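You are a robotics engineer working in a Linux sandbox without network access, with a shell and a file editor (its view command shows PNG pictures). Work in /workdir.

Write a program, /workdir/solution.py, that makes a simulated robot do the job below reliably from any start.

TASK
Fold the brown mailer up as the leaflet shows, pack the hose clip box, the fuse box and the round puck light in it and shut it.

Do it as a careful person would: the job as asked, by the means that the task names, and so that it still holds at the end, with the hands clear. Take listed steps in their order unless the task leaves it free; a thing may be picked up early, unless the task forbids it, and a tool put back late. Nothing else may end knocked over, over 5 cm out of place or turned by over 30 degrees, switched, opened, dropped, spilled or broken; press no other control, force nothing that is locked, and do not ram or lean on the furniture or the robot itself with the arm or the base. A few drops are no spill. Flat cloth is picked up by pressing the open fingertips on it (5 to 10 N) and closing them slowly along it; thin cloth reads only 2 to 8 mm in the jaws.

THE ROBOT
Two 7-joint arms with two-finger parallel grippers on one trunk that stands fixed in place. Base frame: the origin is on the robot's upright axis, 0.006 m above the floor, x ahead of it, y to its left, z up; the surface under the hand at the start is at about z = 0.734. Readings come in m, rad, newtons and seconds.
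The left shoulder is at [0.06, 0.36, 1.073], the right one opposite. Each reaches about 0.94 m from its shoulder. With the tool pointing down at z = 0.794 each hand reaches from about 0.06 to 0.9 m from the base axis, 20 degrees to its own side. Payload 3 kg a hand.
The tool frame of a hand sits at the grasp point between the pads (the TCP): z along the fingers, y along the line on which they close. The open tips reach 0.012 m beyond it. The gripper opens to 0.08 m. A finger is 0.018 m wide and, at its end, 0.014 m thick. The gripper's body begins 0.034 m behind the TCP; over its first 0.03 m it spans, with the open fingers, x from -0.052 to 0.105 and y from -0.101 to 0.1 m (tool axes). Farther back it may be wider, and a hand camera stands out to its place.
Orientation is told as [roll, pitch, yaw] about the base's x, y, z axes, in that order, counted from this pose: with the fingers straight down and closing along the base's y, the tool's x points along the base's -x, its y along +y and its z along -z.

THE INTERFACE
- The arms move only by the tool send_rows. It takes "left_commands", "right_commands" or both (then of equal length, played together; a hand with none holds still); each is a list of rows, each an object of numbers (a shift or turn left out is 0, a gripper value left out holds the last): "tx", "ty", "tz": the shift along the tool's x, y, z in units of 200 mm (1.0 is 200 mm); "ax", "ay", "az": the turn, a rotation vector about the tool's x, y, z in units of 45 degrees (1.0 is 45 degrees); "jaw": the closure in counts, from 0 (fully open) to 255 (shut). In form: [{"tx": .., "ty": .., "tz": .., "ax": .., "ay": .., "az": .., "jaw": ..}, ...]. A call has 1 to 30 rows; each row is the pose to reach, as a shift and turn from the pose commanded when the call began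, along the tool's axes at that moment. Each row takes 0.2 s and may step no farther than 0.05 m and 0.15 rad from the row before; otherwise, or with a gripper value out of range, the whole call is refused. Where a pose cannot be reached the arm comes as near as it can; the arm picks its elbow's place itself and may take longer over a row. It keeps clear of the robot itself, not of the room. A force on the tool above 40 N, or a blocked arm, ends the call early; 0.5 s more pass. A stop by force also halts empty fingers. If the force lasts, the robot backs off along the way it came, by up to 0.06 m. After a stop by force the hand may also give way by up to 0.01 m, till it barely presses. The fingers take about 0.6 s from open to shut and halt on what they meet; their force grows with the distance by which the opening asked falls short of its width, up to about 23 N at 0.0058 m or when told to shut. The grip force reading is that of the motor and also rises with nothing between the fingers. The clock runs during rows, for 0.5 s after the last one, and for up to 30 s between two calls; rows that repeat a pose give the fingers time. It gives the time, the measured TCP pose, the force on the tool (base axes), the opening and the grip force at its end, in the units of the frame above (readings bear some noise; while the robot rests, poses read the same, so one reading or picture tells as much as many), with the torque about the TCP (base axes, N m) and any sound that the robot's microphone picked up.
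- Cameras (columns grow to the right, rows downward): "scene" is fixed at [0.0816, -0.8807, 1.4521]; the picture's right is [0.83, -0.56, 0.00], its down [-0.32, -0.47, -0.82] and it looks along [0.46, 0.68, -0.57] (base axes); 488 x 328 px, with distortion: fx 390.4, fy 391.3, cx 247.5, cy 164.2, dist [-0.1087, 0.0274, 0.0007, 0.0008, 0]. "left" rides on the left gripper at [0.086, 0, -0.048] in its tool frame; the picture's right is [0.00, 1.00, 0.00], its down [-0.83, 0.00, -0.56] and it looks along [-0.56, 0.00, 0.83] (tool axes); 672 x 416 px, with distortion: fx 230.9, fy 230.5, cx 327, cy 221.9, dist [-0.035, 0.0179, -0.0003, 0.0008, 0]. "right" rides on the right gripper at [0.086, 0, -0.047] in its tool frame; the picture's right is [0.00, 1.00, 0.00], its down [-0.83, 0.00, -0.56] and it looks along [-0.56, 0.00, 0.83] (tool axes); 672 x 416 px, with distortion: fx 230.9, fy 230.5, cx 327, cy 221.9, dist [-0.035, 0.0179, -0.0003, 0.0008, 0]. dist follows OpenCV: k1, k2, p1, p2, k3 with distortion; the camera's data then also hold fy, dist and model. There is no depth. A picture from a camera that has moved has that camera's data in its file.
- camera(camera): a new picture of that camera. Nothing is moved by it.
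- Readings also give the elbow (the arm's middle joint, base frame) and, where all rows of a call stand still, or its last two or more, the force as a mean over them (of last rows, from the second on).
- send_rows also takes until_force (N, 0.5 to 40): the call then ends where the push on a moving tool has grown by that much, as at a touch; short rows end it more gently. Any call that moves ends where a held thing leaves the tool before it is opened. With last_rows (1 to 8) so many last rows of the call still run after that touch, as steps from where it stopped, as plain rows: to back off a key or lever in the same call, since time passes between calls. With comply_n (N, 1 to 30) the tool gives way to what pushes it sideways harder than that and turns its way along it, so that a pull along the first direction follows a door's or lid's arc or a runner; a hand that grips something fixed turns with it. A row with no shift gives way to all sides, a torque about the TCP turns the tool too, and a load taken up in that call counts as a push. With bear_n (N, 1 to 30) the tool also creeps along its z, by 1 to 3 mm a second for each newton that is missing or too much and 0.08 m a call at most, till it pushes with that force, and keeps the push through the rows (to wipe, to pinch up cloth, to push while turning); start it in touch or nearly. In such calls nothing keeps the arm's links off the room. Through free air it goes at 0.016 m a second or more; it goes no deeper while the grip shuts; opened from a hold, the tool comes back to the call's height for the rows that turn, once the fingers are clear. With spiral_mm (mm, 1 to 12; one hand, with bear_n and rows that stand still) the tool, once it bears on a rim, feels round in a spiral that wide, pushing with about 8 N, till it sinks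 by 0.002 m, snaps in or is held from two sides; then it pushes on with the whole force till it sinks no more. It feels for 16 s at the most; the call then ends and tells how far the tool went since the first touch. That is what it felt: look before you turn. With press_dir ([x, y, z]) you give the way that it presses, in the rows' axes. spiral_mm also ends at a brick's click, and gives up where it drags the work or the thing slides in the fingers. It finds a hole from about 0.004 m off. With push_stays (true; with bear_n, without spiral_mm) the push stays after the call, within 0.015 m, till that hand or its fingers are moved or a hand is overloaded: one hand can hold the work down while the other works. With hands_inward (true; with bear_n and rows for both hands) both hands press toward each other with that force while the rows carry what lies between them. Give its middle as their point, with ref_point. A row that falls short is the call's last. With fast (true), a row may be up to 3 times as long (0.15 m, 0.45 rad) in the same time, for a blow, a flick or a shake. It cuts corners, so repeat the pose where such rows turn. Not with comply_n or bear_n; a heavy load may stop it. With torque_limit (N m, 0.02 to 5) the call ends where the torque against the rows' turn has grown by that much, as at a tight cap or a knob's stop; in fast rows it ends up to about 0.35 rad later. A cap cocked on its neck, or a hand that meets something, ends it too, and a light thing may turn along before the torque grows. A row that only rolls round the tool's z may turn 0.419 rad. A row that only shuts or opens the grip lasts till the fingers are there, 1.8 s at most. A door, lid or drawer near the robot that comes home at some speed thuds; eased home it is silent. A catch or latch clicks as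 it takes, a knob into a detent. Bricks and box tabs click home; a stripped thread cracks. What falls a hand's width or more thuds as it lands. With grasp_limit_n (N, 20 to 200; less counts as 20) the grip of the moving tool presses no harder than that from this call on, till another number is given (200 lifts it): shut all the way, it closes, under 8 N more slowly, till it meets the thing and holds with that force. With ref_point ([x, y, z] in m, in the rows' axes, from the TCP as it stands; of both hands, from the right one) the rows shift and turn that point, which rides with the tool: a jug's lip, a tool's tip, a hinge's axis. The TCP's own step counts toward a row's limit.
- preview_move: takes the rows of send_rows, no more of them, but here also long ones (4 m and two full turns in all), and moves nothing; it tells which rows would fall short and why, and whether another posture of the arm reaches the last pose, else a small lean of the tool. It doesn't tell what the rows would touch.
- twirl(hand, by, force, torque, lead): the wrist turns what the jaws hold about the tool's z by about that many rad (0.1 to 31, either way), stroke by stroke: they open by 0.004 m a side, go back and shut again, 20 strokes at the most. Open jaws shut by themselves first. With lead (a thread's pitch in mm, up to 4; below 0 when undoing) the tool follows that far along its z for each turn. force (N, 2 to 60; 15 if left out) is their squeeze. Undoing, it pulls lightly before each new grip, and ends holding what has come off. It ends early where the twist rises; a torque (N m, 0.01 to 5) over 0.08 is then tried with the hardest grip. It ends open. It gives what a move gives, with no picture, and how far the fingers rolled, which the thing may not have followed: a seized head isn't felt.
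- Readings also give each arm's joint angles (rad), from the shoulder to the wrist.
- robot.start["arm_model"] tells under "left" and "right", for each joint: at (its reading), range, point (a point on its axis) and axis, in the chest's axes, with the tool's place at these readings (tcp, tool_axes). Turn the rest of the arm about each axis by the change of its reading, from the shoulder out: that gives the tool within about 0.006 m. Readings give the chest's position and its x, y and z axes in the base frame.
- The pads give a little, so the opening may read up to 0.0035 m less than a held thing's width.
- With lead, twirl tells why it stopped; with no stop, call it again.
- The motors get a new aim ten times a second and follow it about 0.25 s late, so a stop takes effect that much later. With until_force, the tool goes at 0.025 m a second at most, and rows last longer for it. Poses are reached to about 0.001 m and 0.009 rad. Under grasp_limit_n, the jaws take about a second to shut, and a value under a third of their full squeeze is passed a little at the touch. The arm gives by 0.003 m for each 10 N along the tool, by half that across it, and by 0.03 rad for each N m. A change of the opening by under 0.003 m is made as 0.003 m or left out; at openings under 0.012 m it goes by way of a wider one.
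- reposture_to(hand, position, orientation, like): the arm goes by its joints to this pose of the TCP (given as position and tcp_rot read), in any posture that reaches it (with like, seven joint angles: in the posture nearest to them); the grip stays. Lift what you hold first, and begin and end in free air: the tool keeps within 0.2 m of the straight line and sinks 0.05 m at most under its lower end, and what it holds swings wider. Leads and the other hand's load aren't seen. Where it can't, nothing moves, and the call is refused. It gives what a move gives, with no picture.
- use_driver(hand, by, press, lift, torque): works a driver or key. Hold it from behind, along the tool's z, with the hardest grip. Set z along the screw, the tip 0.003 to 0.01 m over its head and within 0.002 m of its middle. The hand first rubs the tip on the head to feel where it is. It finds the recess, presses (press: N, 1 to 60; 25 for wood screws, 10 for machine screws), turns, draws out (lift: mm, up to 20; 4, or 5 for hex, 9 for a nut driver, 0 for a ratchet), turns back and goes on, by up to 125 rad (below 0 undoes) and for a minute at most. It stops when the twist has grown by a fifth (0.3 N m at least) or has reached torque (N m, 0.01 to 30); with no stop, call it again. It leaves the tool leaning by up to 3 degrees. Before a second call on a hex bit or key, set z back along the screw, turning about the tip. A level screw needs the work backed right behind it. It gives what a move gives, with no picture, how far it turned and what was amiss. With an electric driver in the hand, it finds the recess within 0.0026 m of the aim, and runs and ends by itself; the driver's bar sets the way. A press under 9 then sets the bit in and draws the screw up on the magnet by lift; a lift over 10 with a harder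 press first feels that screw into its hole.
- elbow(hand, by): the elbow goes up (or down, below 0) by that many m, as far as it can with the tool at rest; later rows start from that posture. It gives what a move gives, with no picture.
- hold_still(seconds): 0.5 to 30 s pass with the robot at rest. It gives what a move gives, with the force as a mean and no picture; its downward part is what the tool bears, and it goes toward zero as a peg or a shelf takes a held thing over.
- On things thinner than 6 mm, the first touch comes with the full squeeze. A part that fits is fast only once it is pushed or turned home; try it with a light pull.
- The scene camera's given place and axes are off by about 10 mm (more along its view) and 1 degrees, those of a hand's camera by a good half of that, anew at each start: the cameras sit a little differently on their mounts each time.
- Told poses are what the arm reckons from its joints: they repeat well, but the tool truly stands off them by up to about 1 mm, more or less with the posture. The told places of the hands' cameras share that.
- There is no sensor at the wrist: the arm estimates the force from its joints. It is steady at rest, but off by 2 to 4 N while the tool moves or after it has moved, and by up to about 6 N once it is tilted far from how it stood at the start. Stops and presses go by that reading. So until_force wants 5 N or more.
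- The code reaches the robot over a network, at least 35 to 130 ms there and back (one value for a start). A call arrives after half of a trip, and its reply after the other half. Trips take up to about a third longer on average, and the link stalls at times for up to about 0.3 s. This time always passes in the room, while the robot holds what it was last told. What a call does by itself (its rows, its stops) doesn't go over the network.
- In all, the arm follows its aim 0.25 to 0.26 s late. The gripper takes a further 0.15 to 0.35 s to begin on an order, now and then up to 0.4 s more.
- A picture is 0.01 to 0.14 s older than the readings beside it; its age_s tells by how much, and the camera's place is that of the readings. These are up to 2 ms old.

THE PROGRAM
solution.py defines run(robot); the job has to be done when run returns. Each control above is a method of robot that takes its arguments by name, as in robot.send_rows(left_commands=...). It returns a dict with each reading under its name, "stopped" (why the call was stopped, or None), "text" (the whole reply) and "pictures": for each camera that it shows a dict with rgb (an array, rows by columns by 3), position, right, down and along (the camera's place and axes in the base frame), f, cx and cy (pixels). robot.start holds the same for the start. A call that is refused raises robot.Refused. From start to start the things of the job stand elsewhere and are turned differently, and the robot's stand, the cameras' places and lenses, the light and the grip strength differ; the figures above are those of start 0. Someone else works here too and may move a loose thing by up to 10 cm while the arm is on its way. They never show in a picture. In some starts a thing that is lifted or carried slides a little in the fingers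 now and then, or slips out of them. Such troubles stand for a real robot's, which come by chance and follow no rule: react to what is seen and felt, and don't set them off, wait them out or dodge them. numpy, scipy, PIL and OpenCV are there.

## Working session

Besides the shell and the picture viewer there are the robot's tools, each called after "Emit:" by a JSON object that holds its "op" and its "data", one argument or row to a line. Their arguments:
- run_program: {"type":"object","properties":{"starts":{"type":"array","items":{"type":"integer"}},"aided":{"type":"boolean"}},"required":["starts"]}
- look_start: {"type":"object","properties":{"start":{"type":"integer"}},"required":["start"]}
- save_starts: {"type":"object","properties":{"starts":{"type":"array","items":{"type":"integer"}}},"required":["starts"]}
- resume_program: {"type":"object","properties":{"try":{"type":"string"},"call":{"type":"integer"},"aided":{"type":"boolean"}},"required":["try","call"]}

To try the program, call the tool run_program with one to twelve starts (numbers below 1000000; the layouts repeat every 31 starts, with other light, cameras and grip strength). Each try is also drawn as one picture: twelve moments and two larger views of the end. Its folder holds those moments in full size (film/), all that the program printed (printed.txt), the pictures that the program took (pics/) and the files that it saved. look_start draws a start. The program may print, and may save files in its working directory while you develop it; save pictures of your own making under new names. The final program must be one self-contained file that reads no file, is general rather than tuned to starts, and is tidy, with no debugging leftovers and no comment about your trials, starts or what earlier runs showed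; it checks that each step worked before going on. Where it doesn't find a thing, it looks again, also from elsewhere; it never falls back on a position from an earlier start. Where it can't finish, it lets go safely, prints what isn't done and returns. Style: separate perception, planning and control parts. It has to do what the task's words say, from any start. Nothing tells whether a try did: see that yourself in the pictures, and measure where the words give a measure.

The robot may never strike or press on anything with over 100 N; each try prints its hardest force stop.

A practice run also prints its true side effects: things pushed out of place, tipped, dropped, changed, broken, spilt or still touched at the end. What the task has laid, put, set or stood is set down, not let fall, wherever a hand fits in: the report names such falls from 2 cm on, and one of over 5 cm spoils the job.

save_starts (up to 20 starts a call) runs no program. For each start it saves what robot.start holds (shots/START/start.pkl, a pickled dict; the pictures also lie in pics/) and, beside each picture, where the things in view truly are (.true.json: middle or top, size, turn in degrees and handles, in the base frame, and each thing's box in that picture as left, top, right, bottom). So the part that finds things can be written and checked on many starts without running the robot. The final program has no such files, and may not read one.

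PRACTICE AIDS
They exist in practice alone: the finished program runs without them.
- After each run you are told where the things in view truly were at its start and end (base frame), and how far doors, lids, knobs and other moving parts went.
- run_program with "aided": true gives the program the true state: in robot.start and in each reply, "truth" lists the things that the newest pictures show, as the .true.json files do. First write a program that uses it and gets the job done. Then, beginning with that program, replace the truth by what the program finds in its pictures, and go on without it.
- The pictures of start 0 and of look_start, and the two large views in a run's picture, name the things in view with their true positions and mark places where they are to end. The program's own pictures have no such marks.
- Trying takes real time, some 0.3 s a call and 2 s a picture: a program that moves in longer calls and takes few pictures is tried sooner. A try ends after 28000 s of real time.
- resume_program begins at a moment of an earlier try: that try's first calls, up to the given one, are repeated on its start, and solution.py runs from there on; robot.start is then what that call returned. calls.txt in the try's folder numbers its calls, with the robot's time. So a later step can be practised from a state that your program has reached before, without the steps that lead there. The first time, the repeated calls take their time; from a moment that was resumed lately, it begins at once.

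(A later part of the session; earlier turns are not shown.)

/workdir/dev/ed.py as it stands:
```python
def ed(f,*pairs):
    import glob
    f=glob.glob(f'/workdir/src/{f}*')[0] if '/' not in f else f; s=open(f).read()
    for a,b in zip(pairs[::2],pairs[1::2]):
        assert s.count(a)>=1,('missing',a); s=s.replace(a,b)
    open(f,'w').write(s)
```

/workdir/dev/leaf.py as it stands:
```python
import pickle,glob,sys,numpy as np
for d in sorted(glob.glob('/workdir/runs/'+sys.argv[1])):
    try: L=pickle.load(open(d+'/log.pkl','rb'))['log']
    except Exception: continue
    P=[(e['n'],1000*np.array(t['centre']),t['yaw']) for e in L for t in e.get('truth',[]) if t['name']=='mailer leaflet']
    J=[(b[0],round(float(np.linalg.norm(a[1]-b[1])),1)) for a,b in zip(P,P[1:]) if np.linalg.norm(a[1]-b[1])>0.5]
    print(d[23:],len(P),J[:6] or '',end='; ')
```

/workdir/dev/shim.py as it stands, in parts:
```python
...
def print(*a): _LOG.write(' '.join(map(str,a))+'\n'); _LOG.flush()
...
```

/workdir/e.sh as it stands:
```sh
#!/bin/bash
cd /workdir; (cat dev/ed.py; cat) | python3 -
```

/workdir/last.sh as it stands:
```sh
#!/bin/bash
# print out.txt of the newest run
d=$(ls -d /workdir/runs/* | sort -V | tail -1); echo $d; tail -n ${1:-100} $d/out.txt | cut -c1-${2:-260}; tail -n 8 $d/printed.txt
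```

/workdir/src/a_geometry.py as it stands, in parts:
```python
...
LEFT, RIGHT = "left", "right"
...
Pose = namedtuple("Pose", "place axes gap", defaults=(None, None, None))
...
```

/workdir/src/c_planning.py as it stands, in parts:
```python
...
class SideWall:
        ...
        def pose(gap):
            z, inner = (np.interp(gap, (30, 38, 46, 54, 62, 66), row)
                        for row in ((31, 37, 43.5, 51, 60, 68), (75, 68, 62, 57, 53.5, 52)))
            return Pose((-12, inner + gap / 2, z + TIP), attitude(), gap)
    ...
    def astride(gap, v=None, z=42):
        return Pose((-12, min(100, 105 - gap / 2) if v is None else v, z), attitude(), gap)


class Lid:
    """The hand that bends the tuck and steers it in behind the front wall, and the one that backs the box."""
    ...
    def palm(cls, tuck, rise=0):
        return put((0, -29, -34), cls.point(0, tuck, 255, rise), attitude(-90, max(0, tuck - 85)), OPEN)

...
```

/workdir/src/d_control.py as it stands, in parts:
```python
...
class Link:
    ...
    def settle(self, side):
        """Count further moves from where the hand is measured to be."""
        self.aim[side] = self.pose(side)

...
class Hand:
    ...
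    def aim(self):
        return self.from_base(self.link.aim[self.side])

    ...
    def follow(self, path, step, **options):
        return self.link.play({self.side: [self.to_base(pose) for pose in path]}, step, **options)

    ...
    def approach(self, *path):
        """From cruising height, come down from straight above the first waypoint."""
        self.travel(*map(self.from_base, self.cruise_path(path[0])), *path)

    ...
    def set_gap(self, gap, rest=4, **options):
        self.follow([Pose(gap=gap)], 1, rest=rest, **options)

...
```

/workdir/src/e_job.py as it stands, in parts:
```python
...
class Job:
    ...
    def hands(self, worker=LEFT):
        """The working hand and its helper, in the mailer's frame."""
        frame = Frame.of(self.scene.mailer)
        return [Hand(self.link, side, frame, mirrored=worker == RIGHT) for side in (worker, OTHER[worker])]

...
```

Emit:
{"op": "run_program", "data": {
  "starts": [345,337],
  "aided": true
}}

```text
start 345: the program ran to its end; ended at 1318 s after 633 calls; force stops 1, the hardest at 40 N; side effects: none; picture: runs/077_start345/film.png
truly, at the start (base frame, m): brown mailer middle [0.608, 0.009, 0.743], turned 142.0 degrees; hose clip box middle [0.691, -0.286, 0.751], turned 55.0 degrees; brown mailer inside top [0.606, 0.006, 0.744], turned 142.0 degrees; fuse box middle [0.731, 0.205, 0.75], turned 21.0 degrees; round puck light middle [0.527, 0.3, 0.75], turned -67.0 degrees; brown mailer right inner wall middle [0.442, 0.14, 0.743], turned to 0.0 degrees (shut 90.0, open 0.0); brown mailer right front ear middle [0.567, 0.165, 0.743], turned to -0.0 degrees (shut 90.0, open 0.0); brown mailer right wall top middle [0.471, 0.117, 0.743], turned to 0.0 degrees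 (shut 90.0, open 0.0); brown mailer left lid wing middle [0.58, -0.217, 0.743], turned to 0.0 degrees (shut 90.0, open 0.0); brown mailer right outer wall middle [0.5, 0.094, 0.743], turned to 0.0 degrees (shut 90.0, open 0.0); brown mailer lid middle [0.488, -0.144, 0.743], turned to 0.0 degrees (shut 90.0, open 0.0); brown mailer tuck flap middle [0.431, -0.217, 0.743], turned to -0.0 degrees (shut 90.0, open 0.0); brown mailer left back ear middle [0.649, -0.146, 0.743], turned to 0.0 degrees (shut 90.0, open 0.0); brown mailer back wall middle [0.547, -0.068, 0.743], turned to -0.0 degrees (shut 90.0, open 0.0); brown mailer right back ear middle [0.447, 0.013, 0.743], turned to 0.0 degrees (shut 90.0, open 0.0); brown mailer right lid wing middle [0.395, -0.072, 0.743], turned to 0.0 degrees (shut 90.0, open 0.0)
truly, at the end (base frame, m): brown mailer middle [0.513, 0.004, 0.743], turned 1.0 degrees; brown mailer left wall top middle [0.412, 0.002, 0.811], turned to 87.7 degrees (shut 90.0, open 0.0); brown mailer lid middle [0.513, 0.005, 0.808], turned to 91.3 degrees (shut 90.0, open 0.0); brown mailer front wall middle [0.514, -0.06, 0.776], turned to 89.3 degrees (shut 90.0, open 0.0); brown mailer back wall middle [0.512, 0.068, 0.777], turned to 90.8 degrees (shut 90.0, open 0.0); brown mailer tuck flap middle [0.514, -0.057, 0.775], turned to 88.3 degrees (shut 90.0, open 0.0); brown mailer left lid wing middle [0.421, 0.003, 0.783], turned to 92.0 degrees (shut 90.0, open 0.0); brown mailer left inner wall middle [0.416, 0.003, 0.777], turned to 91.7 degrees (shut 90.0, open 0.0); brown mailer left outer wall middle [0.409, 0.002, 0.777], turned to 89.6 degrees (shut 90.0, open 0.0); brown mailer right wall top middle [0.613, 0.006, 0.811], turned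 to 87.3 degrees (shut 90.0, open 0.0); brown mailer right inner wall middle [0.609, 0.006, 0.777], turned to 92.1 degrees (shut 90.0, open 0.0); brown mailer right outer wall middle [0.616, 0.006, 0.777], turned to 89.6 degrees (shut 90.0, open 0.0)
truly, parts that move: brown mailer right inner wall turns from 90 (shut) to 0 (open) degrees: 0 at the start, 0 to 140.7 on the way, 92.1 at the end; brown mailer right front ear turns from 90 (shut) to 0 (open) degrees: -0 at the start, -21.3 to 151.3 on the way, 89.6 at the end; brown mailer right wall top turns from 90 (shut) to 0 (open) degrees: 0 at the start, -0.1 to 91.6 on the way, 87.3 at the end; brown mailer left lid wing turns from 90 (shut) to 0 (open) degrees: 0 at the start, 0 to 159.9 on the way, 92 at the end; brown mailer right outer wall turns from 90 (shut) to 0 (open) degrees: 0 at the start, -0.2 to 90.5 on the way, 89.6 at the end; brown mailer lid turns from 90 (shut) to 0 (open) degrees: 0 at the start, -2.1 to 91.3 on the way, 91.3 at the end; brown mailer tuck flap turns from 90 (shut) to 0 (open) degrees: -0 at the start, -0 to 109.9 on the way, 88.3 at the end; brown mailer left back ear turns from 90 (shut) to 0 (open) degrees: 0 at the start, -23.3 to 146.8 on the way, 89.6 at the end

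start 337: the program ran to its end; ended at 1250 s after 592 calls; force stops 0; side effects: none; picture: runs/077_start337/film.png
truly, at the start (base frame, m): brown mailer middle [0.539, -0.057, 0.734], turned -38.0 degrees; hose clip box middle [0.382, -0.392, 0.742], turned 51.0 degrees; brown mailer inside top [0.541, -0.054, 0.735], turned -38.0 degrees; fuse box middle [0.412, 0.187, 0.741], turned -5.0 degrees; round puck light middle [0.42, 0.31, 0.741], turned -160.0 degrees; brown mailer left lid wing middle [0.565, 0.169, 0.734], turned to 0.0 degrees (shut 90.0, open 0.0); brown mailer left back ear middle [0.496, 0.098, 0.734], turned to 0.0 degrees (shut 90.0, open 0.0); brown mailer lid middle [0.657, 0.097, 0.734], turned to -0.0 degrees (shut 90.0, open 0.0); brown mailer left wall top middle [0.4, 0.049, 0.734], turned to 0.0 degrees (shut 90.0, open 0.0); brown mailer left inner wall middle [0.371, 0.072, 0.734], turned to 0.0 degrees (shut 90.0, open 0.0); brown mailer right front ear middle [0.582, -0.212, 0.734], turned to -0.0 degrees (shut 90.0, open 0.0); brown mailer tuck flap middle [0.714, 0.17, 0.734], turned to -0.0 degrees (shut 90.0, open 0.0); brown mailer left outer wall middle [0.43, 0.027, 0.734], turned to 0.0 degrees (shut 90.0, open 0.0); brown mailer back wall middle [0.599, 0.021, 0.734], turned to -0.0 degrees (shut 90.0, open 0.0); mailer leaflet middle [0.714, -0.466, 0.865], turned -88.0 degrees; brown mailer front wall middle [0.479, -0.135, 0.734], turned to 0.0 degrees (shut 90.0, open 0.0)
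truly, at the end (base frame, m): brown mailer middle [0.51, 0.0, 0.734], turned 0.0 degrees; brown mailer left wall top middle [0.41, 0.0, 0.802], turned to 87.9 degrees (shut 90.0, open 0.0); brown mailer lid middle [0.51, 0.001, 0.799], turned to 91.1 degrees (shut 90.0, open 0.0); brown mailer front wall middle [0.51, -0.064, 0.767], turned to 89.3 degrees (shut 90.0, open 0.0); brown mailer back wall middle [0.51, 0.064, 0.768], turned to 91.0 degrees (shut 90.0, open 0.0); brown mailer tuck flap middle [0.51, -0.061, 0.766], turned to 88.5 degrees (shut 90.0, open 0.0); brown mailer left lid wing middle [0.42, 0.001, 0.774], turned to 94.2 degrees (shut 90.0, open 0.0); brown mailer right wall top middle [0.61, 0.0, 0.802], turned to 87.8 degrees (shut 90.0, open 0.0); brown mailer left outer wall middle [0.406, 0.0, 0.768], turned to 89.6 degrees (shut 90.0, open 0.0); brown mailer right inner wall middle [0.606, 0.0, 0.768], turned to 91.6 degrees (shut 90.0, open 0.0); brown mailer right outer wall middle [0.613, 0.0, 0.768], turned to 89.6 degrees (shut 90.0, open 0.0)
truly, parts that move: brown mailer left lid wing turns from 90 (shut) to 0 (open) degrees: 0 at the start, 0 to 161.9 on the way, 94.2 at the end; brown mailer left back ear turns from 90 (shut) to 0 (open) degrees: 0 at the start, -26.8 to 149.1 on the way, 89.6 at the end; brown mailer lid turns from 90 (shut) to 0 (open) degrees: -0 at the start, -4.7 to 91.1 on the way, 91.1 at the end; brown mailer left wall top turns from 90 (shut) to 0 (open) degrees: 0 at the start, 0 to 91.1 on the way, 87.9 at the end; brown mailer left inner wall turns from 90 (shut) to 0 (open) degrees: 0 at the start, 0 to 135.1 on the way, 91.5 at the end; brown mailer right front ear turns from 90 (shut) to 0 (open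) degrees: -0 at the start, -20.4 to 152 on the way, 89.6 at the end; brown mailer tuck flap turns from 90 (shut) to 0 (open) degrees: -0 at the start, -0 to 110.9 on the way, 88.5 at the end; brown mailer left outer wall turns from 90 (shut) to 0 (open) degrees: 0 at the start, 0 to 90.4 on the way, 89.6 at the end
```

```bash
cd /workdir && python3 dev/leaf.py '077*'; echo; grep -h -B2 -A2 "LIMIT" runs/077_*/out.txt | cut -c1-200; grep -h "While\|FAILED\|STOPPED" runs/077_*/out.txt | cut -c1-160 | sort | uniq -c; echo; grep -h "LIMIT" runs/07*/out.txt | grep '^\[' | awk '{print $2}' | sort | uniq -c | sort -rn; sed -n '/^\[556\]/,/^\[570\]/p' runs/076_start344/out.txt | cut -c1-200; grep -n "fold_tuck+3" runs/07[2-7]*/out.txt | cut -c1-140
```

```text
337 137 ; 345 18 ; 
[291] grip_card+1.approach R(-75 -92 93.2) F(-1 -2 -0) g49.9 |M 1 0 0 y0|
[292] grip_card+2.creep R(-70 -78 53.9) F(-2 -2 -2) g49.9 |M 1 0 0 y0|
[293] grip_card+3.set_gap R(-70 -78 54.2) F(-2 -2 -1) g2.9 |M -0 0 0 y0| stopped in row 1 (right hand): LIMIT 40 N
While trying to roll in the left wall: stopped in row 1 (right hand): the force on the tool passed its limit at 40 N (the readings are from after the stop); the commanded pose is now the measured one
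[294] lift_away+2.set_gap R(-70 -78 54.2) F(-1 -2 -2) g44.8 |M -0 0 0 y0|
      1 While trying to pack the hose clip box: the hose clip box slipped from the fingers
      1 While trying to roll in the left wall: stopped in row 1 (right hand): the force on the tool passed its limit at 40 N (the readings are from after the stop); the

      4 grip_card+3.set_gap
      2 slide_flat+5.approach
      1 slide_flat+10.find_table
      1 roll_up+5.follow
      1 roll_up+3.find_table
      1 raise_front_wall+8.follow
      1 pick+16.creep
      1 move_pair+3.play
      1 fold_tuck+3.approach
      1 fold_ears+3.bear_down
[556] fold_tuck+3.approach R(86 1 265.9) F(-2 -2 0) g80.0  stopped in row 15 (right hand): LIMIT 40 N
While trying to fold the tuck: stopped in row 15 (right hand): the force on the tool passed its limit at 40 N (the readings are from after the stop); the commanded pose is now the measured one
[557] lift_away+3.rise R(86 1 277.5) F(-0 2 -1) g80.0 
[558] lift_away+5.travel R(85 0 340.4) F(-1 1 1) g80.0 
[559] lift_away+6.approach R(-309 -6 340.6) F(-2 -0 1) g80.0 
  [562] SEE2  [511.   -9.4  90.6]  174/0.99 tuck=16
[566] fold_tuck+3.approach R(81 0 246.5) F(-3 1 3) g80.0 
[567] fold_tuck+4.follow R(56 -1 211.5) F(-3 0 6) g80.0 
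[568] fold_tuck+5.follow R(43 -1 157.9) F(-1 -0 2) g80.0 
[569] fold_tuck+6.follow R(48 0 261.1) F(-1 -0 -0) g80.0 
[570] lift_away+3.rise R(47 -1 272.9) F(-2 -0 2) g80.0 
runs/072_start322/out.txt:441:[541] fold_tuck+3.approach R(85 -1 247.0) F(-1 -1 1) g79.4 |M -0 -0 -1 y0|
runs/072_start323/out.txt:442:[542] fold_tuck+3.approach R(83 -0 247.8) F(1 1 -1) g79.9 |M -0 -0 -1 y0|
runs/072_start325/out.txt:417:[506] fold_tuck+3.approach R(84 -0 246.7) F(-1 1 0) g79.9 |M 1 2 -1 y-0|
runs/072_start326/out.txt:428:[523] fold_tuck+3.approach R(85 -0 246.3) F(-1 1 1) g80.1 |M -0 1 -0 y0|
runs/072_start327/out.txt:493:[584] fold_tuck+3.approach R(74 0 243.4) F(2 -1 2) g79.8 |M 0 2 -1 y0|
runs/072_start328/out.txt:457:[559] fold_tuck+3.approach R(81 0 245.3) F(1 0 -0) g79.9 |M -1 1 -0 y0|
runs/073_start329/out.txt:490:[591] fold_tuck+3.approach R(81 1 245.5) F(0 1 -1) g80.1 |M 2 2 -1 y0|
runs/073_start331/out.txt:419:[511] fold_tuck+3.approach R(83 -1 246.5) F(1 2 1) g80.1 |M -0 1 -0 y-0|
runs/073_start332/out.txt:460:[565] fold_tuck+3.approach R(83 0 246.8) F(1 -1 1) g79.9 |M 2 1 -1 y0| tuck=13
runs/073_start333/out.txt:468:[562] fold_tuck+3.approach R(84 -1 246.3) F(-1 1 -1) g79.6 |M -0 0 -0 y0|
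runs/073_start335/out.txt:471:[578] fold_tuck+3.approach R(87 -0 249.0) F(-1 2 6) g80.1 |M 1 1 11 y-0 t10| lid=8 tuck=46
runs/073_start335/out.txt:481:[590] fold_tuck+3.approach R(57 0 234.6) F(0 1 1) g80.1 |M 0 1 -0 y-0| tuck=62
runs/075_start311/out.txt:484:[584] fold_tuck+3.approach R(83 1 245.3) F(-1 -0 1) g79.6 |M 0 1 -1 y-0|
runs/075_start313/out.txt:482:[559] fold_tuck+3.approach R(87 0 248.2) F(1 1 7) g80.0 |M -1 1 9 y-0 t9| lid=4 tuck=49
runs/075_start318/out.txt:464:[563] fold_tuck+3.approach R(81 0 245.9) F(-2 -1 0) g79.7 |M 1 2 -0 y0|
runs/075_start337/out.txt:645:[787] fold_tuck+3.approach R(85 1 246.9) F(-1 -1 1) g79.7 |M 2 1 -0 y0| tuck=14
runs/075_start338/out.txt:437:[533] fold_tuck+3.approach R(85 -0 246.7) F(2 -1 -0) g79.6 |M -0 1 -0 y0|
runs/075_start340/out.txt:457:[526] fold_tuck+3.approach R(86 -0 247.8) F(1 -1 0) g80.2 |M 2 -1 -1 y0| lid=1 tuck=18
runs/076_start344/out.txt:453:[556] fold_tuck+3.approach R(86 1 265.9) F(-2 -2 0) g80.0  stopped in row 15 (right hand): LIMIT 40 N
runs/076_start344/out.txt:459:[566] fold_tuck+3.approach R(81 0 246.5) F(-3 1 3) g80.0 
runs/076_start359/out.txt:455:[553] fold_tuck+3.approach R(81 -0 245.5) F(-2 -1 -1) g79.7 
runs/076_start366/out.txt:449:[550] fold_tuck+3.approach R(79 0 246.1) F(-0 1 0) g79.4 
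runs/076_start367/out.txt:479:[592] fold_tuck+3.approach R(83 -0 245.9) F(-1 0 -1) g79.9 
runs/076_start368/out.txt:450:[551] fold_tuck+3.approach R(86 -0 248.7) F(0 1 5) g80.0 
runs/077_start337/out.txt:451:[556] fold_tuck+3.approach R(83 -0 246.8) F(-0 -0 0) g79.9 |M 1 1 -0 y0|
runs/077_start345/out.txt:488:[598] fold_tuck+3.approach R(85 -0 246.5) F(-1 0 1) g79.9 |M -0 0 0 y0|
```

```bash
cd /workdir && grep -H "LIMIT" runs/0[4-7]*/out.txt | grep ':\[' | sed -E 's/runs\/([0-9]+_start[0-9]+).*\] ([a-z_+0-9.]+) .*LIMIT ([0-9]+).*/\3 \2 \1/' | sort -rn | awk '$1>40' | head -20; grep -H "grip_card+3.set_gap.*LIMIT" runs/0[5-7]*/out.txt | cut -c6-130; grep -c "grip_card+3.set_gap" runs/07[2-7]*/out.txt | awk -F: '{s+=$2} END {print s}'; ls exp | tail -5; cat mk.py
```

```text
57 _run_module_as_main+25._run_code 057_start6
55 slide_flat+7.find_table 058_start0
55 move_pair+3.play 071_start325
48 shut_lid+9.follow 058_start0
47 _run_module_as_main+25._run_code 057_start6
47 _run_module_as_main+25._run_code 057_start6
46 roll_side+14.follow 058_start4
45 roll_side+14.follow 058_start4
44 shut_lid+9.follow 065_start26
44 shut_lid+9.follow 065_start20
44 shut_lid+9.follow 058_start0
43 shut_lid+9.follow 065_start26
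42 shut_lid+10.follow 065_start29
42 shut_lid+10.follow 065_start20
42 shut_lid+10.follow 065_start20
42 _run_module_as_main+25._run_code 057_start6
41 shut_lid+9.follow 065_start26
41 roll_side+14.follow 058_start0
41 _run_module_as_main+25._run_code 057_start6
072_start326/out.txt:[115] grip_card+3.set_gap L(-68 25 54.2) F(-1 1 2) g3.1 |M 1 0 -0 y-0| stopped in row 1 (left hand): LIM
073_start332/out.txt:[204] grip_card+3.set_gap L(-71 26 54.4) F(-1 0 1) g2.9 |M -1 1 -1 y1| stopped in row 1 (left hand): LIM
076_start359/out.txt:[357] grip_card+3.set_gap L(-64 78 54.6) F(-3 1 1) g2.9  stopped in row 1 (left hand): LIMIT 40 N
077_start345/out.txt:[293] grip_card+3.set_gap R(-70 -78 54.2) F(-2 -2 -1) g2.9 |M -0 0 0 y0| stopped in row 1 (right hand): 
284
ear.py
latch.py
slide.py
stick.py
swing.py
#!/usr/bin/env python3
"""mk.py final | mk.py [last=N] [tries=N] [from=RUNDIRPREFIX:STEP]"""
import sys,glob,pickle,zlib,base64
src=''.join(open(f).read() for f in sorted(glob.glob('/workdir/src/*.py')))
if sys.argv[1:]!=['final']:
    o=dict(a.split('=') for a in sys.argv[1:]); R=None
    if 'from' in o:
        d,k=o['from'].split(':'); M=pickle.load(open(glob.glob(f'/workdir/runs/{d}')[0]+'/log.pkl','rb'))['marks']
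        n=min(n for n in M if M[n]['step']>=int(k)); R=(n,base64.b64encode(zlib.compress(pickle.dumps(M[n]))).decode()); print('resume at call',n)
    if 'at' in o:
        d,n=o['at'].split(':'); n=int(n); L=pickle.load(open(glob.glob(f'/workdir/runs/{d}')[0]+'/log.pkl','rb')); M=L['marks']
        S=M[max(k for k in M if k<=n)]; f=next(f for f in L['fits'] if f[0]>n); S.update(mailer=f[2],nolook=1)
        R=(n,base64.b64encode(zlib.compress(pickle.dumps(S))).decode())
    src+=open('/workdir/dev/shim.py').read()+f"\nRESUME={R!r}\nLAST={o.get('last',99)}\nTRIES={o.get('tries',4)}\n"
    src+=open(o['exp']).read() if 'exp' in o else 'experiment=None\n'
open('/workdir/solution.py','w').write(src)
```

```bash
cd /workdir && cat > exp/grip.py <<'E'
def experiment(job,spy):
    h=job.hands(RIGHT)[0]; h.link.settle(RIGHT); spy.quiet=1
    rng=np.random.default_rng(0); p0=h.aim.place.copy(); cnt={0:0,1:0}
    for i in range(60):
        mode=i%2
        try:
            if mode: h.follow([Pose(gap=g) for g in (36,26,18,13)],1,rest=2)
            h.set_gap(0,grasp_limit_n=200)
        except Setback: cnt[mode]+=1
        h.set_gap(50); h.follow([Pose(p0+rng.uniform(-1,1,3)*(2,3,1))],3)
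    print(cnt)
E
./mk.py at=077_start345:292 exp=exp/grip.py
```

```text
(no output)
```

Emit:
{"op": "resume_program", "data": {
  "try": "077_start345",
  "call": 292,
  "aided": true
}}

```text
start 345: the program ran to its end; ended at 999 s after 210 calls; force stops 1, the hardest at 40 N; side effects: none; picture: runs/078_start345/film.png
truly, at the start (base frame, m): brown mailer middle [0.608, 0.009, 0.743], turned 142.0 degrees; hose clip box middle [0.691, -0.286, 0.751], turned 55.0 degrees; brown mailer inside top [0.606, 0.006, 0.744], turned 142.0 degrees; fuse box middle [0.731, 0.205, 0.75], turned 21.0 degrees; round puck light middle [0.527, 0.3, 0.75], turned -67.0 degrees; brown mailer right inner wall middle [0.442, 0.14, 0.743], turned to 0.0 degrees (shut 90.0, open 0.0); brown mailer right front ear middle [0.567, 0.165, 0.743], turned to -0.0 degrees (shut 90.0, open 0.0); brown mailer right wall top middle [0.471, 0.117, 0.743], turned to 0.0 degrees (shut 90.0, open 0.0); brown mailer left lid wing middle [0.58, -0.217, 0.743], turned to 0.0 degrees (shut 90.0, open 0.0); brown mailer right outer wall middle [0.5, 0.094, 0.743], turned to 0.0 degrees (shut 90.0, open 0.0); brown mailer lid middle [0.488, -0.144, 0.743], turned to 0.0 degrees (shut 90.0, open 0.0); brown mailer tuck flap middle [0.431, -0.217, 0.743], turned to -0.0 degrees (shut 90.0, open 0.0); brown mailer left back ear middle [0.649, -0.146, 0.743], turned to 0.0 degrees (shut 90.0, open 0.0); brown mailer back wall middle [0.547, -0.068, 0.743], turned to -0.0 degrees (shut 90.0, open 0.0); brown mailer right back ear middle [0.447, 0.013, 0.743], turned to 0.0 degrees (shut 90.0, open 0.0); brown mailer right lid wing middle [0.395, -0.072, 0.743], turned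 to 0.0 degrees (shut 90.0, open 0.0)
truly, at the end (base frame, m): brown mailer middle [0.542, -0.001, 0.743], turned -90.0 degrees; hose clip box middle [0.6, -0.37, 0.751], turned 55.0 degrees; brown mailer inside top [0.546, -0.001, 0.744], turned -90.0 degrees; fuse box middle [0.771, 0.26, 0.75], turned 21.0 degrees; round puck light middle [0.523, 0.429, 0.75], turned -67.0 degrees; brown mailer right front ear middle [0.47, -0.129, 0.775], turned to -8.2 degrees (shut 90.0, open 0.0); brown mailer front wall middle [0.474, -0.001, 0.776], turned to 83.8 degrees (shut 90.0, open 0.0); brown mailer right outer wall middle [0.542, -0.138, 0.743], turned to 0.3 degrees (shut 90.0, open 0.0); brown mailer right wall top middle [0.542, -0.176, 0.743], turned to -0.1 degrees (shut 90.0, open 0.0); brown mailer right back ear middle [0.617, -0.129, 0.774], turned to -8.6 degrees (shut 90.0, open 0.0); brown mailer right inner wall middle [0.542, -0.213, 0.743], turned to 0.1 degrees (shut 90.0, open 0.0); brown mailer back wall middle [0.613, -0.001, 0.776], turned to 77.6 degrees (shut 90.0, open 0.0); brown mailer right lid wing middle [0.628, -0.119, 0.872], turned to 0.2 degrees (shut 90.0, open 0.0); brown mailer left front ear middle [0.503, 0.1, 0.778], turned to 88.2 degrees (shut 90.0, open 0.0); brown mailer lid middle [0.628, -0.001, 0.871], turned to 5.4 degrees (shut 90.0, open 0.0); brown mailer left back ear middle [0.585, 0.102, 0.781], turned to 84.1 degrees (shut 90.0, open 0.0)
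truly, parts that move: brown mailer right inner wall turns from 90 (shut) to 0 (open) degrees: 0 at the start, 0 to 0.2 on the way, 0.1 at the end; brown mailer right front ear turns from 90 (shut) to 0 (open) degrees: -0 at the start, -21.3 to -0 on the way, -8.2 at the end; brown mailer right wall top turns from 90 (shut) to 0 (open) degrees: 0 at the start, -0.1 to 0 on the way, -0.1 at the end; brown mailer left lid wing turns from 90 (shut) to 0 (open) degrees: 0 at the start, 0 to 0.1 on the way, -0 at the end; brown mailer right outer wall turns from 90 (shut) to 0 (open) degrees: 0 at the start, -0.2 to 0.6 on the way, 0.3 at the end; brown mailer lid turns from 90 (shut) to 0 (open) degrees: 0 at the start, 0 to 16.5 on the way, 5.4 at the end; brown mailer tuck flap turns from 90 (shut) to 0 (open) degrees: -0 at the start, -0 to 34.7 on the way, 20.6 at the end; brown mailer left back ear turns from 90 (shut) to 0 (open) degrees: 0 at the start, -23.3 to 146.8 on the way, 84.1 at the end
```

```bash
cd /workdir && ./last.sh 20 200
```

```text
/workdir/runs/078_start345
[293] _run_module_as_main+25._run_code R(-70 -78 54.2) F(-2 -2 -1) g2.9 |M -0 0 0 y0| B=86 F=84 Lbe=84 Lfe=88 Rbe=-9 Rfe=-8 lid=7 stopped in row 1 (right hand): LIMIT 40 N
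{0: 1, 1: 0}
```

```bash
cd /workdir && sed -i 's/mode=i%2/mode=1/; s/range(60)/range(3)/' exp/grip.py && ./mk.py at=077_start345:292 exp=exp/grip.py
```

```text
(no output)
```

Emit:
{"op": "resume_program", "data": {
  "try": "077_start345",
  "call": 292,
  "aided": true
}}

```text
start 345: the program ran to its end; ended at 649 s after 12 calls; force stops 0; side effects: none; picture: runs/079_start345/film.png
truly, at the start (base frame, m): brown mailer middle [0.608, 0.009, 0.743], turned 142.0 degrees; hose clip box middle [0.691, -0.286, 0.751], turned 55.0 degrees; brown mailer inside top [0.606, 0.006, 0.744], turned 142.0 degrees; fuse box middle [0.731, 0.205, 0.75], turned 21.0 degrees; round puck light middle [0.527, 0.3, 0.75], turned -67.0 degrees; brown mailer right inner wall middle [0.442, 0.14, 0.743], turned to 0.0 degrees (shut 90.0, open 0.0); brown mailer right front ear middle [0.567, 0.165, 0.743], turned to -0.0 degrees (shut 90.0, open 0.0); brown mailer right wall top middle [0.471, 0.117, 0.743], turned to 0.0 degrees (shut 90.0, open 0.0); brown mailer left lid wing middle [0.58, -0.217, 0.743], turned to 0.0 degrees (shut 90.0, open 0.0); brown mailer right outer wall middle [0.5, 0.094, 0.743], turned to 0.0 degrees (shut 90.0, open 0.0); brown mailer lid middle [0.488, -0.144, 0.743], turned to 0.0 degrees (shut 90.0, open 0.0); brown mailer tuck flap middle [0.431, -0.217, 0.743], turned to -0.0 degrees (shut 90.0, open 0.0); brown mailer left back ear middle [0.649, -0.146, 0.743], turned to 0.0 degrees (shut 90.0, open 0.0); brown mailer back wall middle [0.547, -0.068, 0.743], turned to -0.0 degrees (shut 90.0, open 0.0); brown mailer right back ear middle [0.447, 0.013, 0.743], turned to 0.0 degrees (shut 90.0, open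 0.0); brown mailer right lid wing middle [0.395, -0.072, 0.743], turned to 0.0 degrees (shut 90.0, open 0.0)
truly, at the end (base frame, m): brown mailer middle [0.538, 0.001, 0.743], turned -90.0 degrees; hose clip box middle [0.6, -0.37, 0.751], turned 55.0 degrees; brown mailer inside top [0.542, 0.001, 0.744], turned -90.0 degrees; fuse box middle [0.771, 0.26, 0.75], turned 21.0 degrees; round puck light middle [0.523, 0.429, 0.75], turned -67.0 degrees; brown mailer right front ear middle [0.467, -0.128, 0.775], turned to -8.3 degrees (shut 90.0, open 0.0); brown mailer front wall middle [0.471, 0.001, 0.776], turned to 84.2 degrees (shut 90.0, open 0.0); brown mailer right outer wall middle [0.538, -0.137, 0.743], turned to 0.3 degrees (shut 90.0, open 0.0); brown mailer right wall top middle [0.538, -0.174, 0.743], turned to -0.1 degrees (shut 90.0, open 0.0); brown mailer right back ear middle [0.61, -0.128, 0.775], turned to -8.6 degrees (shut 90.0, open 0.0); brown mailer back wall middle [0.606, 0.001, 0.777], turned to 83.8 degrees (shut 90.0, open 0.0); brown mailer right inner wall middle [0.538, -0.211, 0.743], turned to 0.1 degrees (shut 90.0, open 0.0); brown mailer right lid wing middle [0.609, -0.117, 0.874], turned to 0.2 degrees (shut 90.0, open 0.0); brown mailer lid middle [0.609, 0.001, 0.873], turned to 6.5 degrees (shut 90.0, open 0.0); brown mailer left front ear middle [0.5, 0.101, 0.778], turned to 88.4 degrees (shut 90.0, open 0.0); brown mailer left back ear middle [0.577, 0.103, 0.778], turned to 84.5 degrees (shut 90.0, open 0.0)
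truly, parts that move: brown mailer right inner wall turns from 90 (shut) to 0 (open) degrees: 0 at the start, 0 to 0.1 on the way, 0.1 at the end; brown mailer right front ear turns from 90 (shut) to 0 (open) degrees: -0 at the start, -8.3 to -0 on the way, -8.3 at the end; brown mailer right wall top turns from 90 (shut) to 0 (open) degrees: 0 at the start, -0.1 to 0 on the way, -0.1 at the end; brown mailer left lid wing turns from 90 (shut) to 0 (open) degrees: 0 at the start, 0 to 0 on the way, 0 at the end; brown mailer right outer wall turns from 90 (shut) to 0 (open) degrees: 0 at the start, 0 to 0.5 on the way, 0.3 at the end; brown mailer lid turns from 90 (shut) to 0 (open) degrees: 0 at the start, 0 to 6.7 on the way, 6.5 at the end; brown mailer tuck flap turns from 90 (shut) to 0 (open) degrees: -0 at the start, -0 to -0 on the way, -0 at the end; brown mailer left back ear turns from 90 (shut) to 0 (open) degrees: 0 at the start, 0 to 84.5 on the way, 84.5 at the end
```

```bash
cd /workdir && ./last.sh 20 200; cat src/a_geometry.py
```

```text
/workdir/runs/079_start345
{0: 0, 1: 0}
"""Fold a roll-end mailer, pack three things in it and shut it.

Lengths are in mm and angles in degrees. The mailer's frame lies on the table under the middle of its
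base: u points toward the lid, v to the left, z up.
"""
import itertools
import math
import re
from collections import namedtuple
from functools import partial

import cv2
import numpy as np
from scipy.ndimage import map_coordinates
from scipy.spatial.transform import Rotation

# ======================================================================================================
# Geometry: the mailer, the things to pack, the hand
# ======================================================================================================

LEFT, RIGHT = "left", "right"
HANDS = (LEFT, RIGHT)
SIGN = {LEFT: 1, RIGHT: -1}
OTHER = {LEFT: RIGHT, RIGHT: LEFT}
FINGERS_DOWN = np.diag([-1.0, 1.0, -1.0])
MIRROR = np.diag([1.0, -1.0, 1.0])
TIP, FINGER, OPEN = 12, 14, 80  # the tips' reach beyond the TCP, a finger's thickness, the full opening
CARD = 3

# A hand's waypoint; what is None stays as it is.
Pose = namedtuple("Pose", "place axes gap", defaults=(None, None, None))


def vec(*values):
    return np.array(values, float)


def heading(angle):
    return vec(math.cos(math.radians(angle)), math.sin(math.radians(angle)))


def turn(axis, angle):
    """The rotation about coordinate axis 0, 1 or 2."""
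    c, s = heading(angle)
    i, j = (axis + 1) % 3, (axis + 2) % 3
    matrix = np.eye(3)
    matrix[i, i], matrix[i, j], matrix[j, i], matrix[j, j] = c, -s, s, c
    return matrix


def wrap(angle, period=360):
    return (angle + period / 2) % period - period / 2


def attitude(yaw=0, lean_u=0, lean_v=0):
    """Tool axes: fingers down, turned by yaw (0: camera toward -u), then pointing toward +u and +v."""
    return Rotation.from_rotvec(np.radians([lean_v, -lean_u, 0])).as_matrix() @ turn(2, yaw) @ FINGERS_DOWN


def put(spot, target, axes, gap):
    """The waypoint that brings a spot of the hand (tool axes) to the target."""
    return Pose(vec(*target) - axes @ vec(*spot), axes, gap)


class Frame:
    """A level frame on the table."""

    def __init__(self, x=0, y=0, yaw=0, z=0):
        self.origin, self.yaw, self.axes = vec(x, y, z), yaw, turn(2, yaw)

    @classmethod
    def of(cls, state):
        return cls(state["x"], state["y"], state["yaw"], state["z"])

    def outward(self, points):
        return np.asarray(points, float) @ self.axes.T + self.origin

    def inward(self, points):
        return (np.asarray(points, float) - self.origin) @ self.axes


def rectangle(u0, u1, v0, v1):
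    return [(u0, v0), (u1, v0), (u1, v1), (u0, v1)]


def circle(radius):
    return [radius * heading(angle) for angle in range(0, 360, 20)]


def prism(outline, bottom, top):
    return np.array([(u, v, z) for u, v in outline for z in (bottom, top)], float)


def _panels():
    """Each panel of the flat blank: the panel it hangs on, its crease's axis, sense and place, its corners."""
    tuck = [(256.7, 88), (297, 88), (305.4, 86.3), (312.6, 81.6), (317.3, 74.4), (319, 66)]
    ear = [(66.5, 100), (66.5, 156), (71, 160.2), (114.5, 160.2), (127.3, 136), (130, 100)]
    wing = [(135, 92), (137, 104), (146.5, 120.5), (162.5, 135.5), (188, 151.6), (229.5, 151.6), (251, 92)]
    panels = {
        "front wall": ("base", 1, 1, (-64, 0), rectangle(-131.5, -64, -100, 100)),
        "back wall": ("base", 1, -1, (64, 0), rectangle(64, 132, -100, 100)),
        "lid": ("back wall", 1, -1, (132, 0), rectangle(132, 256.7, -92, 92)),
        "tuck": ("lid", 1, -1, (256.7, 0), tuck + [(u, -v) for u, v in tuck]),
    }
    for side, s in SIGN.items():
        for name, parent, crease, outline in (
            ("front ear", "front wall", 100, [(-u, v) for u, v in ear]),
            ("back ear", "back wall", 100, ear),
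            ("outer wall", "base", 103.4, rectangle(-65.4, 65.4, 103.4, 171.3)),
            ("wall top", f"{side} outer wall", 171.3, rectangle(-61.5, 61.5, 171.3, 178)),
            ("inner wall", f"{side} wall top", 178, [(-61.5, 178), (61.5, 178), (58.5, 245.5), (-58.5, 245.5)]),
            ("wing", "lid", 92, wing),
        ):
            panels[f"{side} {name}"] = (parent, 0, s, (0, s * crease), [(u, s * v) for u, v in outline])
    return {name: (parent, axis, sense, vec(*place, CARD / 2), prism(outline, 0, CARD))
            for name, (parent, axis, sense, place, outline) in panels.items()}


PANELS = _panels()
BASE = prism(rectangle(-64, 64, -103.4, 103.4), 0, CARD)


def mailer_solids(state):
    """The corners of each panel, for a state that holds x, y, z, yaw and the creases' angles."""
    frame = Frame.of(state)
    placed, solids = {"base": (frame.axes, frame.origin)}, [frame.outward(BASE)]
    for name, (parent, axis, sense, crease, corners) in PANELS.items():
        axes, origin = placed[parent]
        fold = turn(axis, sense * state[name])
        placed[name] = axes, origin = axes @ fold, origin + axes @ (crease - fold @ crease)
        solids.append(corners @ axes.T + origin)
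    return solids


class Thing(namedtuple("Thing", "name colour length width height round")):
    def body(self):
        """The part that has the thing's colour; of the puck, that is its top alone."""
        if self.round:
            return prism(circle(self.width / 2 - 1.5), self.height - 3, self.height - 1)
        return prism(rectangle(-self.length / 2, self.length / 2, -self.width / 2, self.width / 2), 0, self.height)

    def solids(self, state):
        scale = 1 + state["oversize"] / self.width
        return [Frame.of(state).outward(self.body() * (scale, scale, 1))]


HOSE_CLIPS = Thing("hose clip box", "blue", 75, 46, 19, False)
FUSES = Thing("fuse box", "red", 68, 42, 18, False)
PUCK = Thing("round puck light", "white", 56, 56, 18, True)
THINGS = (HOSE_CLIPS, PUCK, FUSES)
CARRY = turn(1, -6)  # the hand's lean on a held thing, which keeps the wrist off the raised lid
GRIP_HEIGHT = 10  # of the fingertips over a held thing's bottom


def finger_solids(pose):
    half = pose.gap / 2
    return [np.vstack([prism(rectangle(-11, 11, s * (half - 1), s * (half + 16)), -6, TIP + 1),
                       prism(rectangle(-12, 12, s * (half - 1), s * (half + 28)), -36, -34)]) @ pose.axes.T + pose.place
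            for s in (1, -1)]


# The hand's body, camera and rear block as seen from above, at yaw 0.
HAND_PLAN = np.array([(u, v, 0) for u, v in rectangle(-22, 22, -102, 102) + [(-106, -13), (-106, 13), (54, 0)]], float)
```

```bash
cd /workdir && ./e.sh <<'E'
ed('e','''        helper.set_gap(0, grasp_limit_n=200)
''','''        helper.follow([Pose(gap=gap) for gap in np.linspace(helper.pose.gap, 13, 5)], 1, rest=2)
        helper.set_gap(0, grasp_limit_n=200)
''',
'''        worker.approach(Lid.palm(now, 25))
''','''        astride = Lid.palm(now, 25)
        worker.approach(astride._replace(place=astride.place - (22, 0, 0)))
''')
E
ls *.png pics 2>/dev/null | head -20
```

```text
pics:
a.png
b.png
lay1.png
lay2.png
sheet0.png
sheet1.png
```

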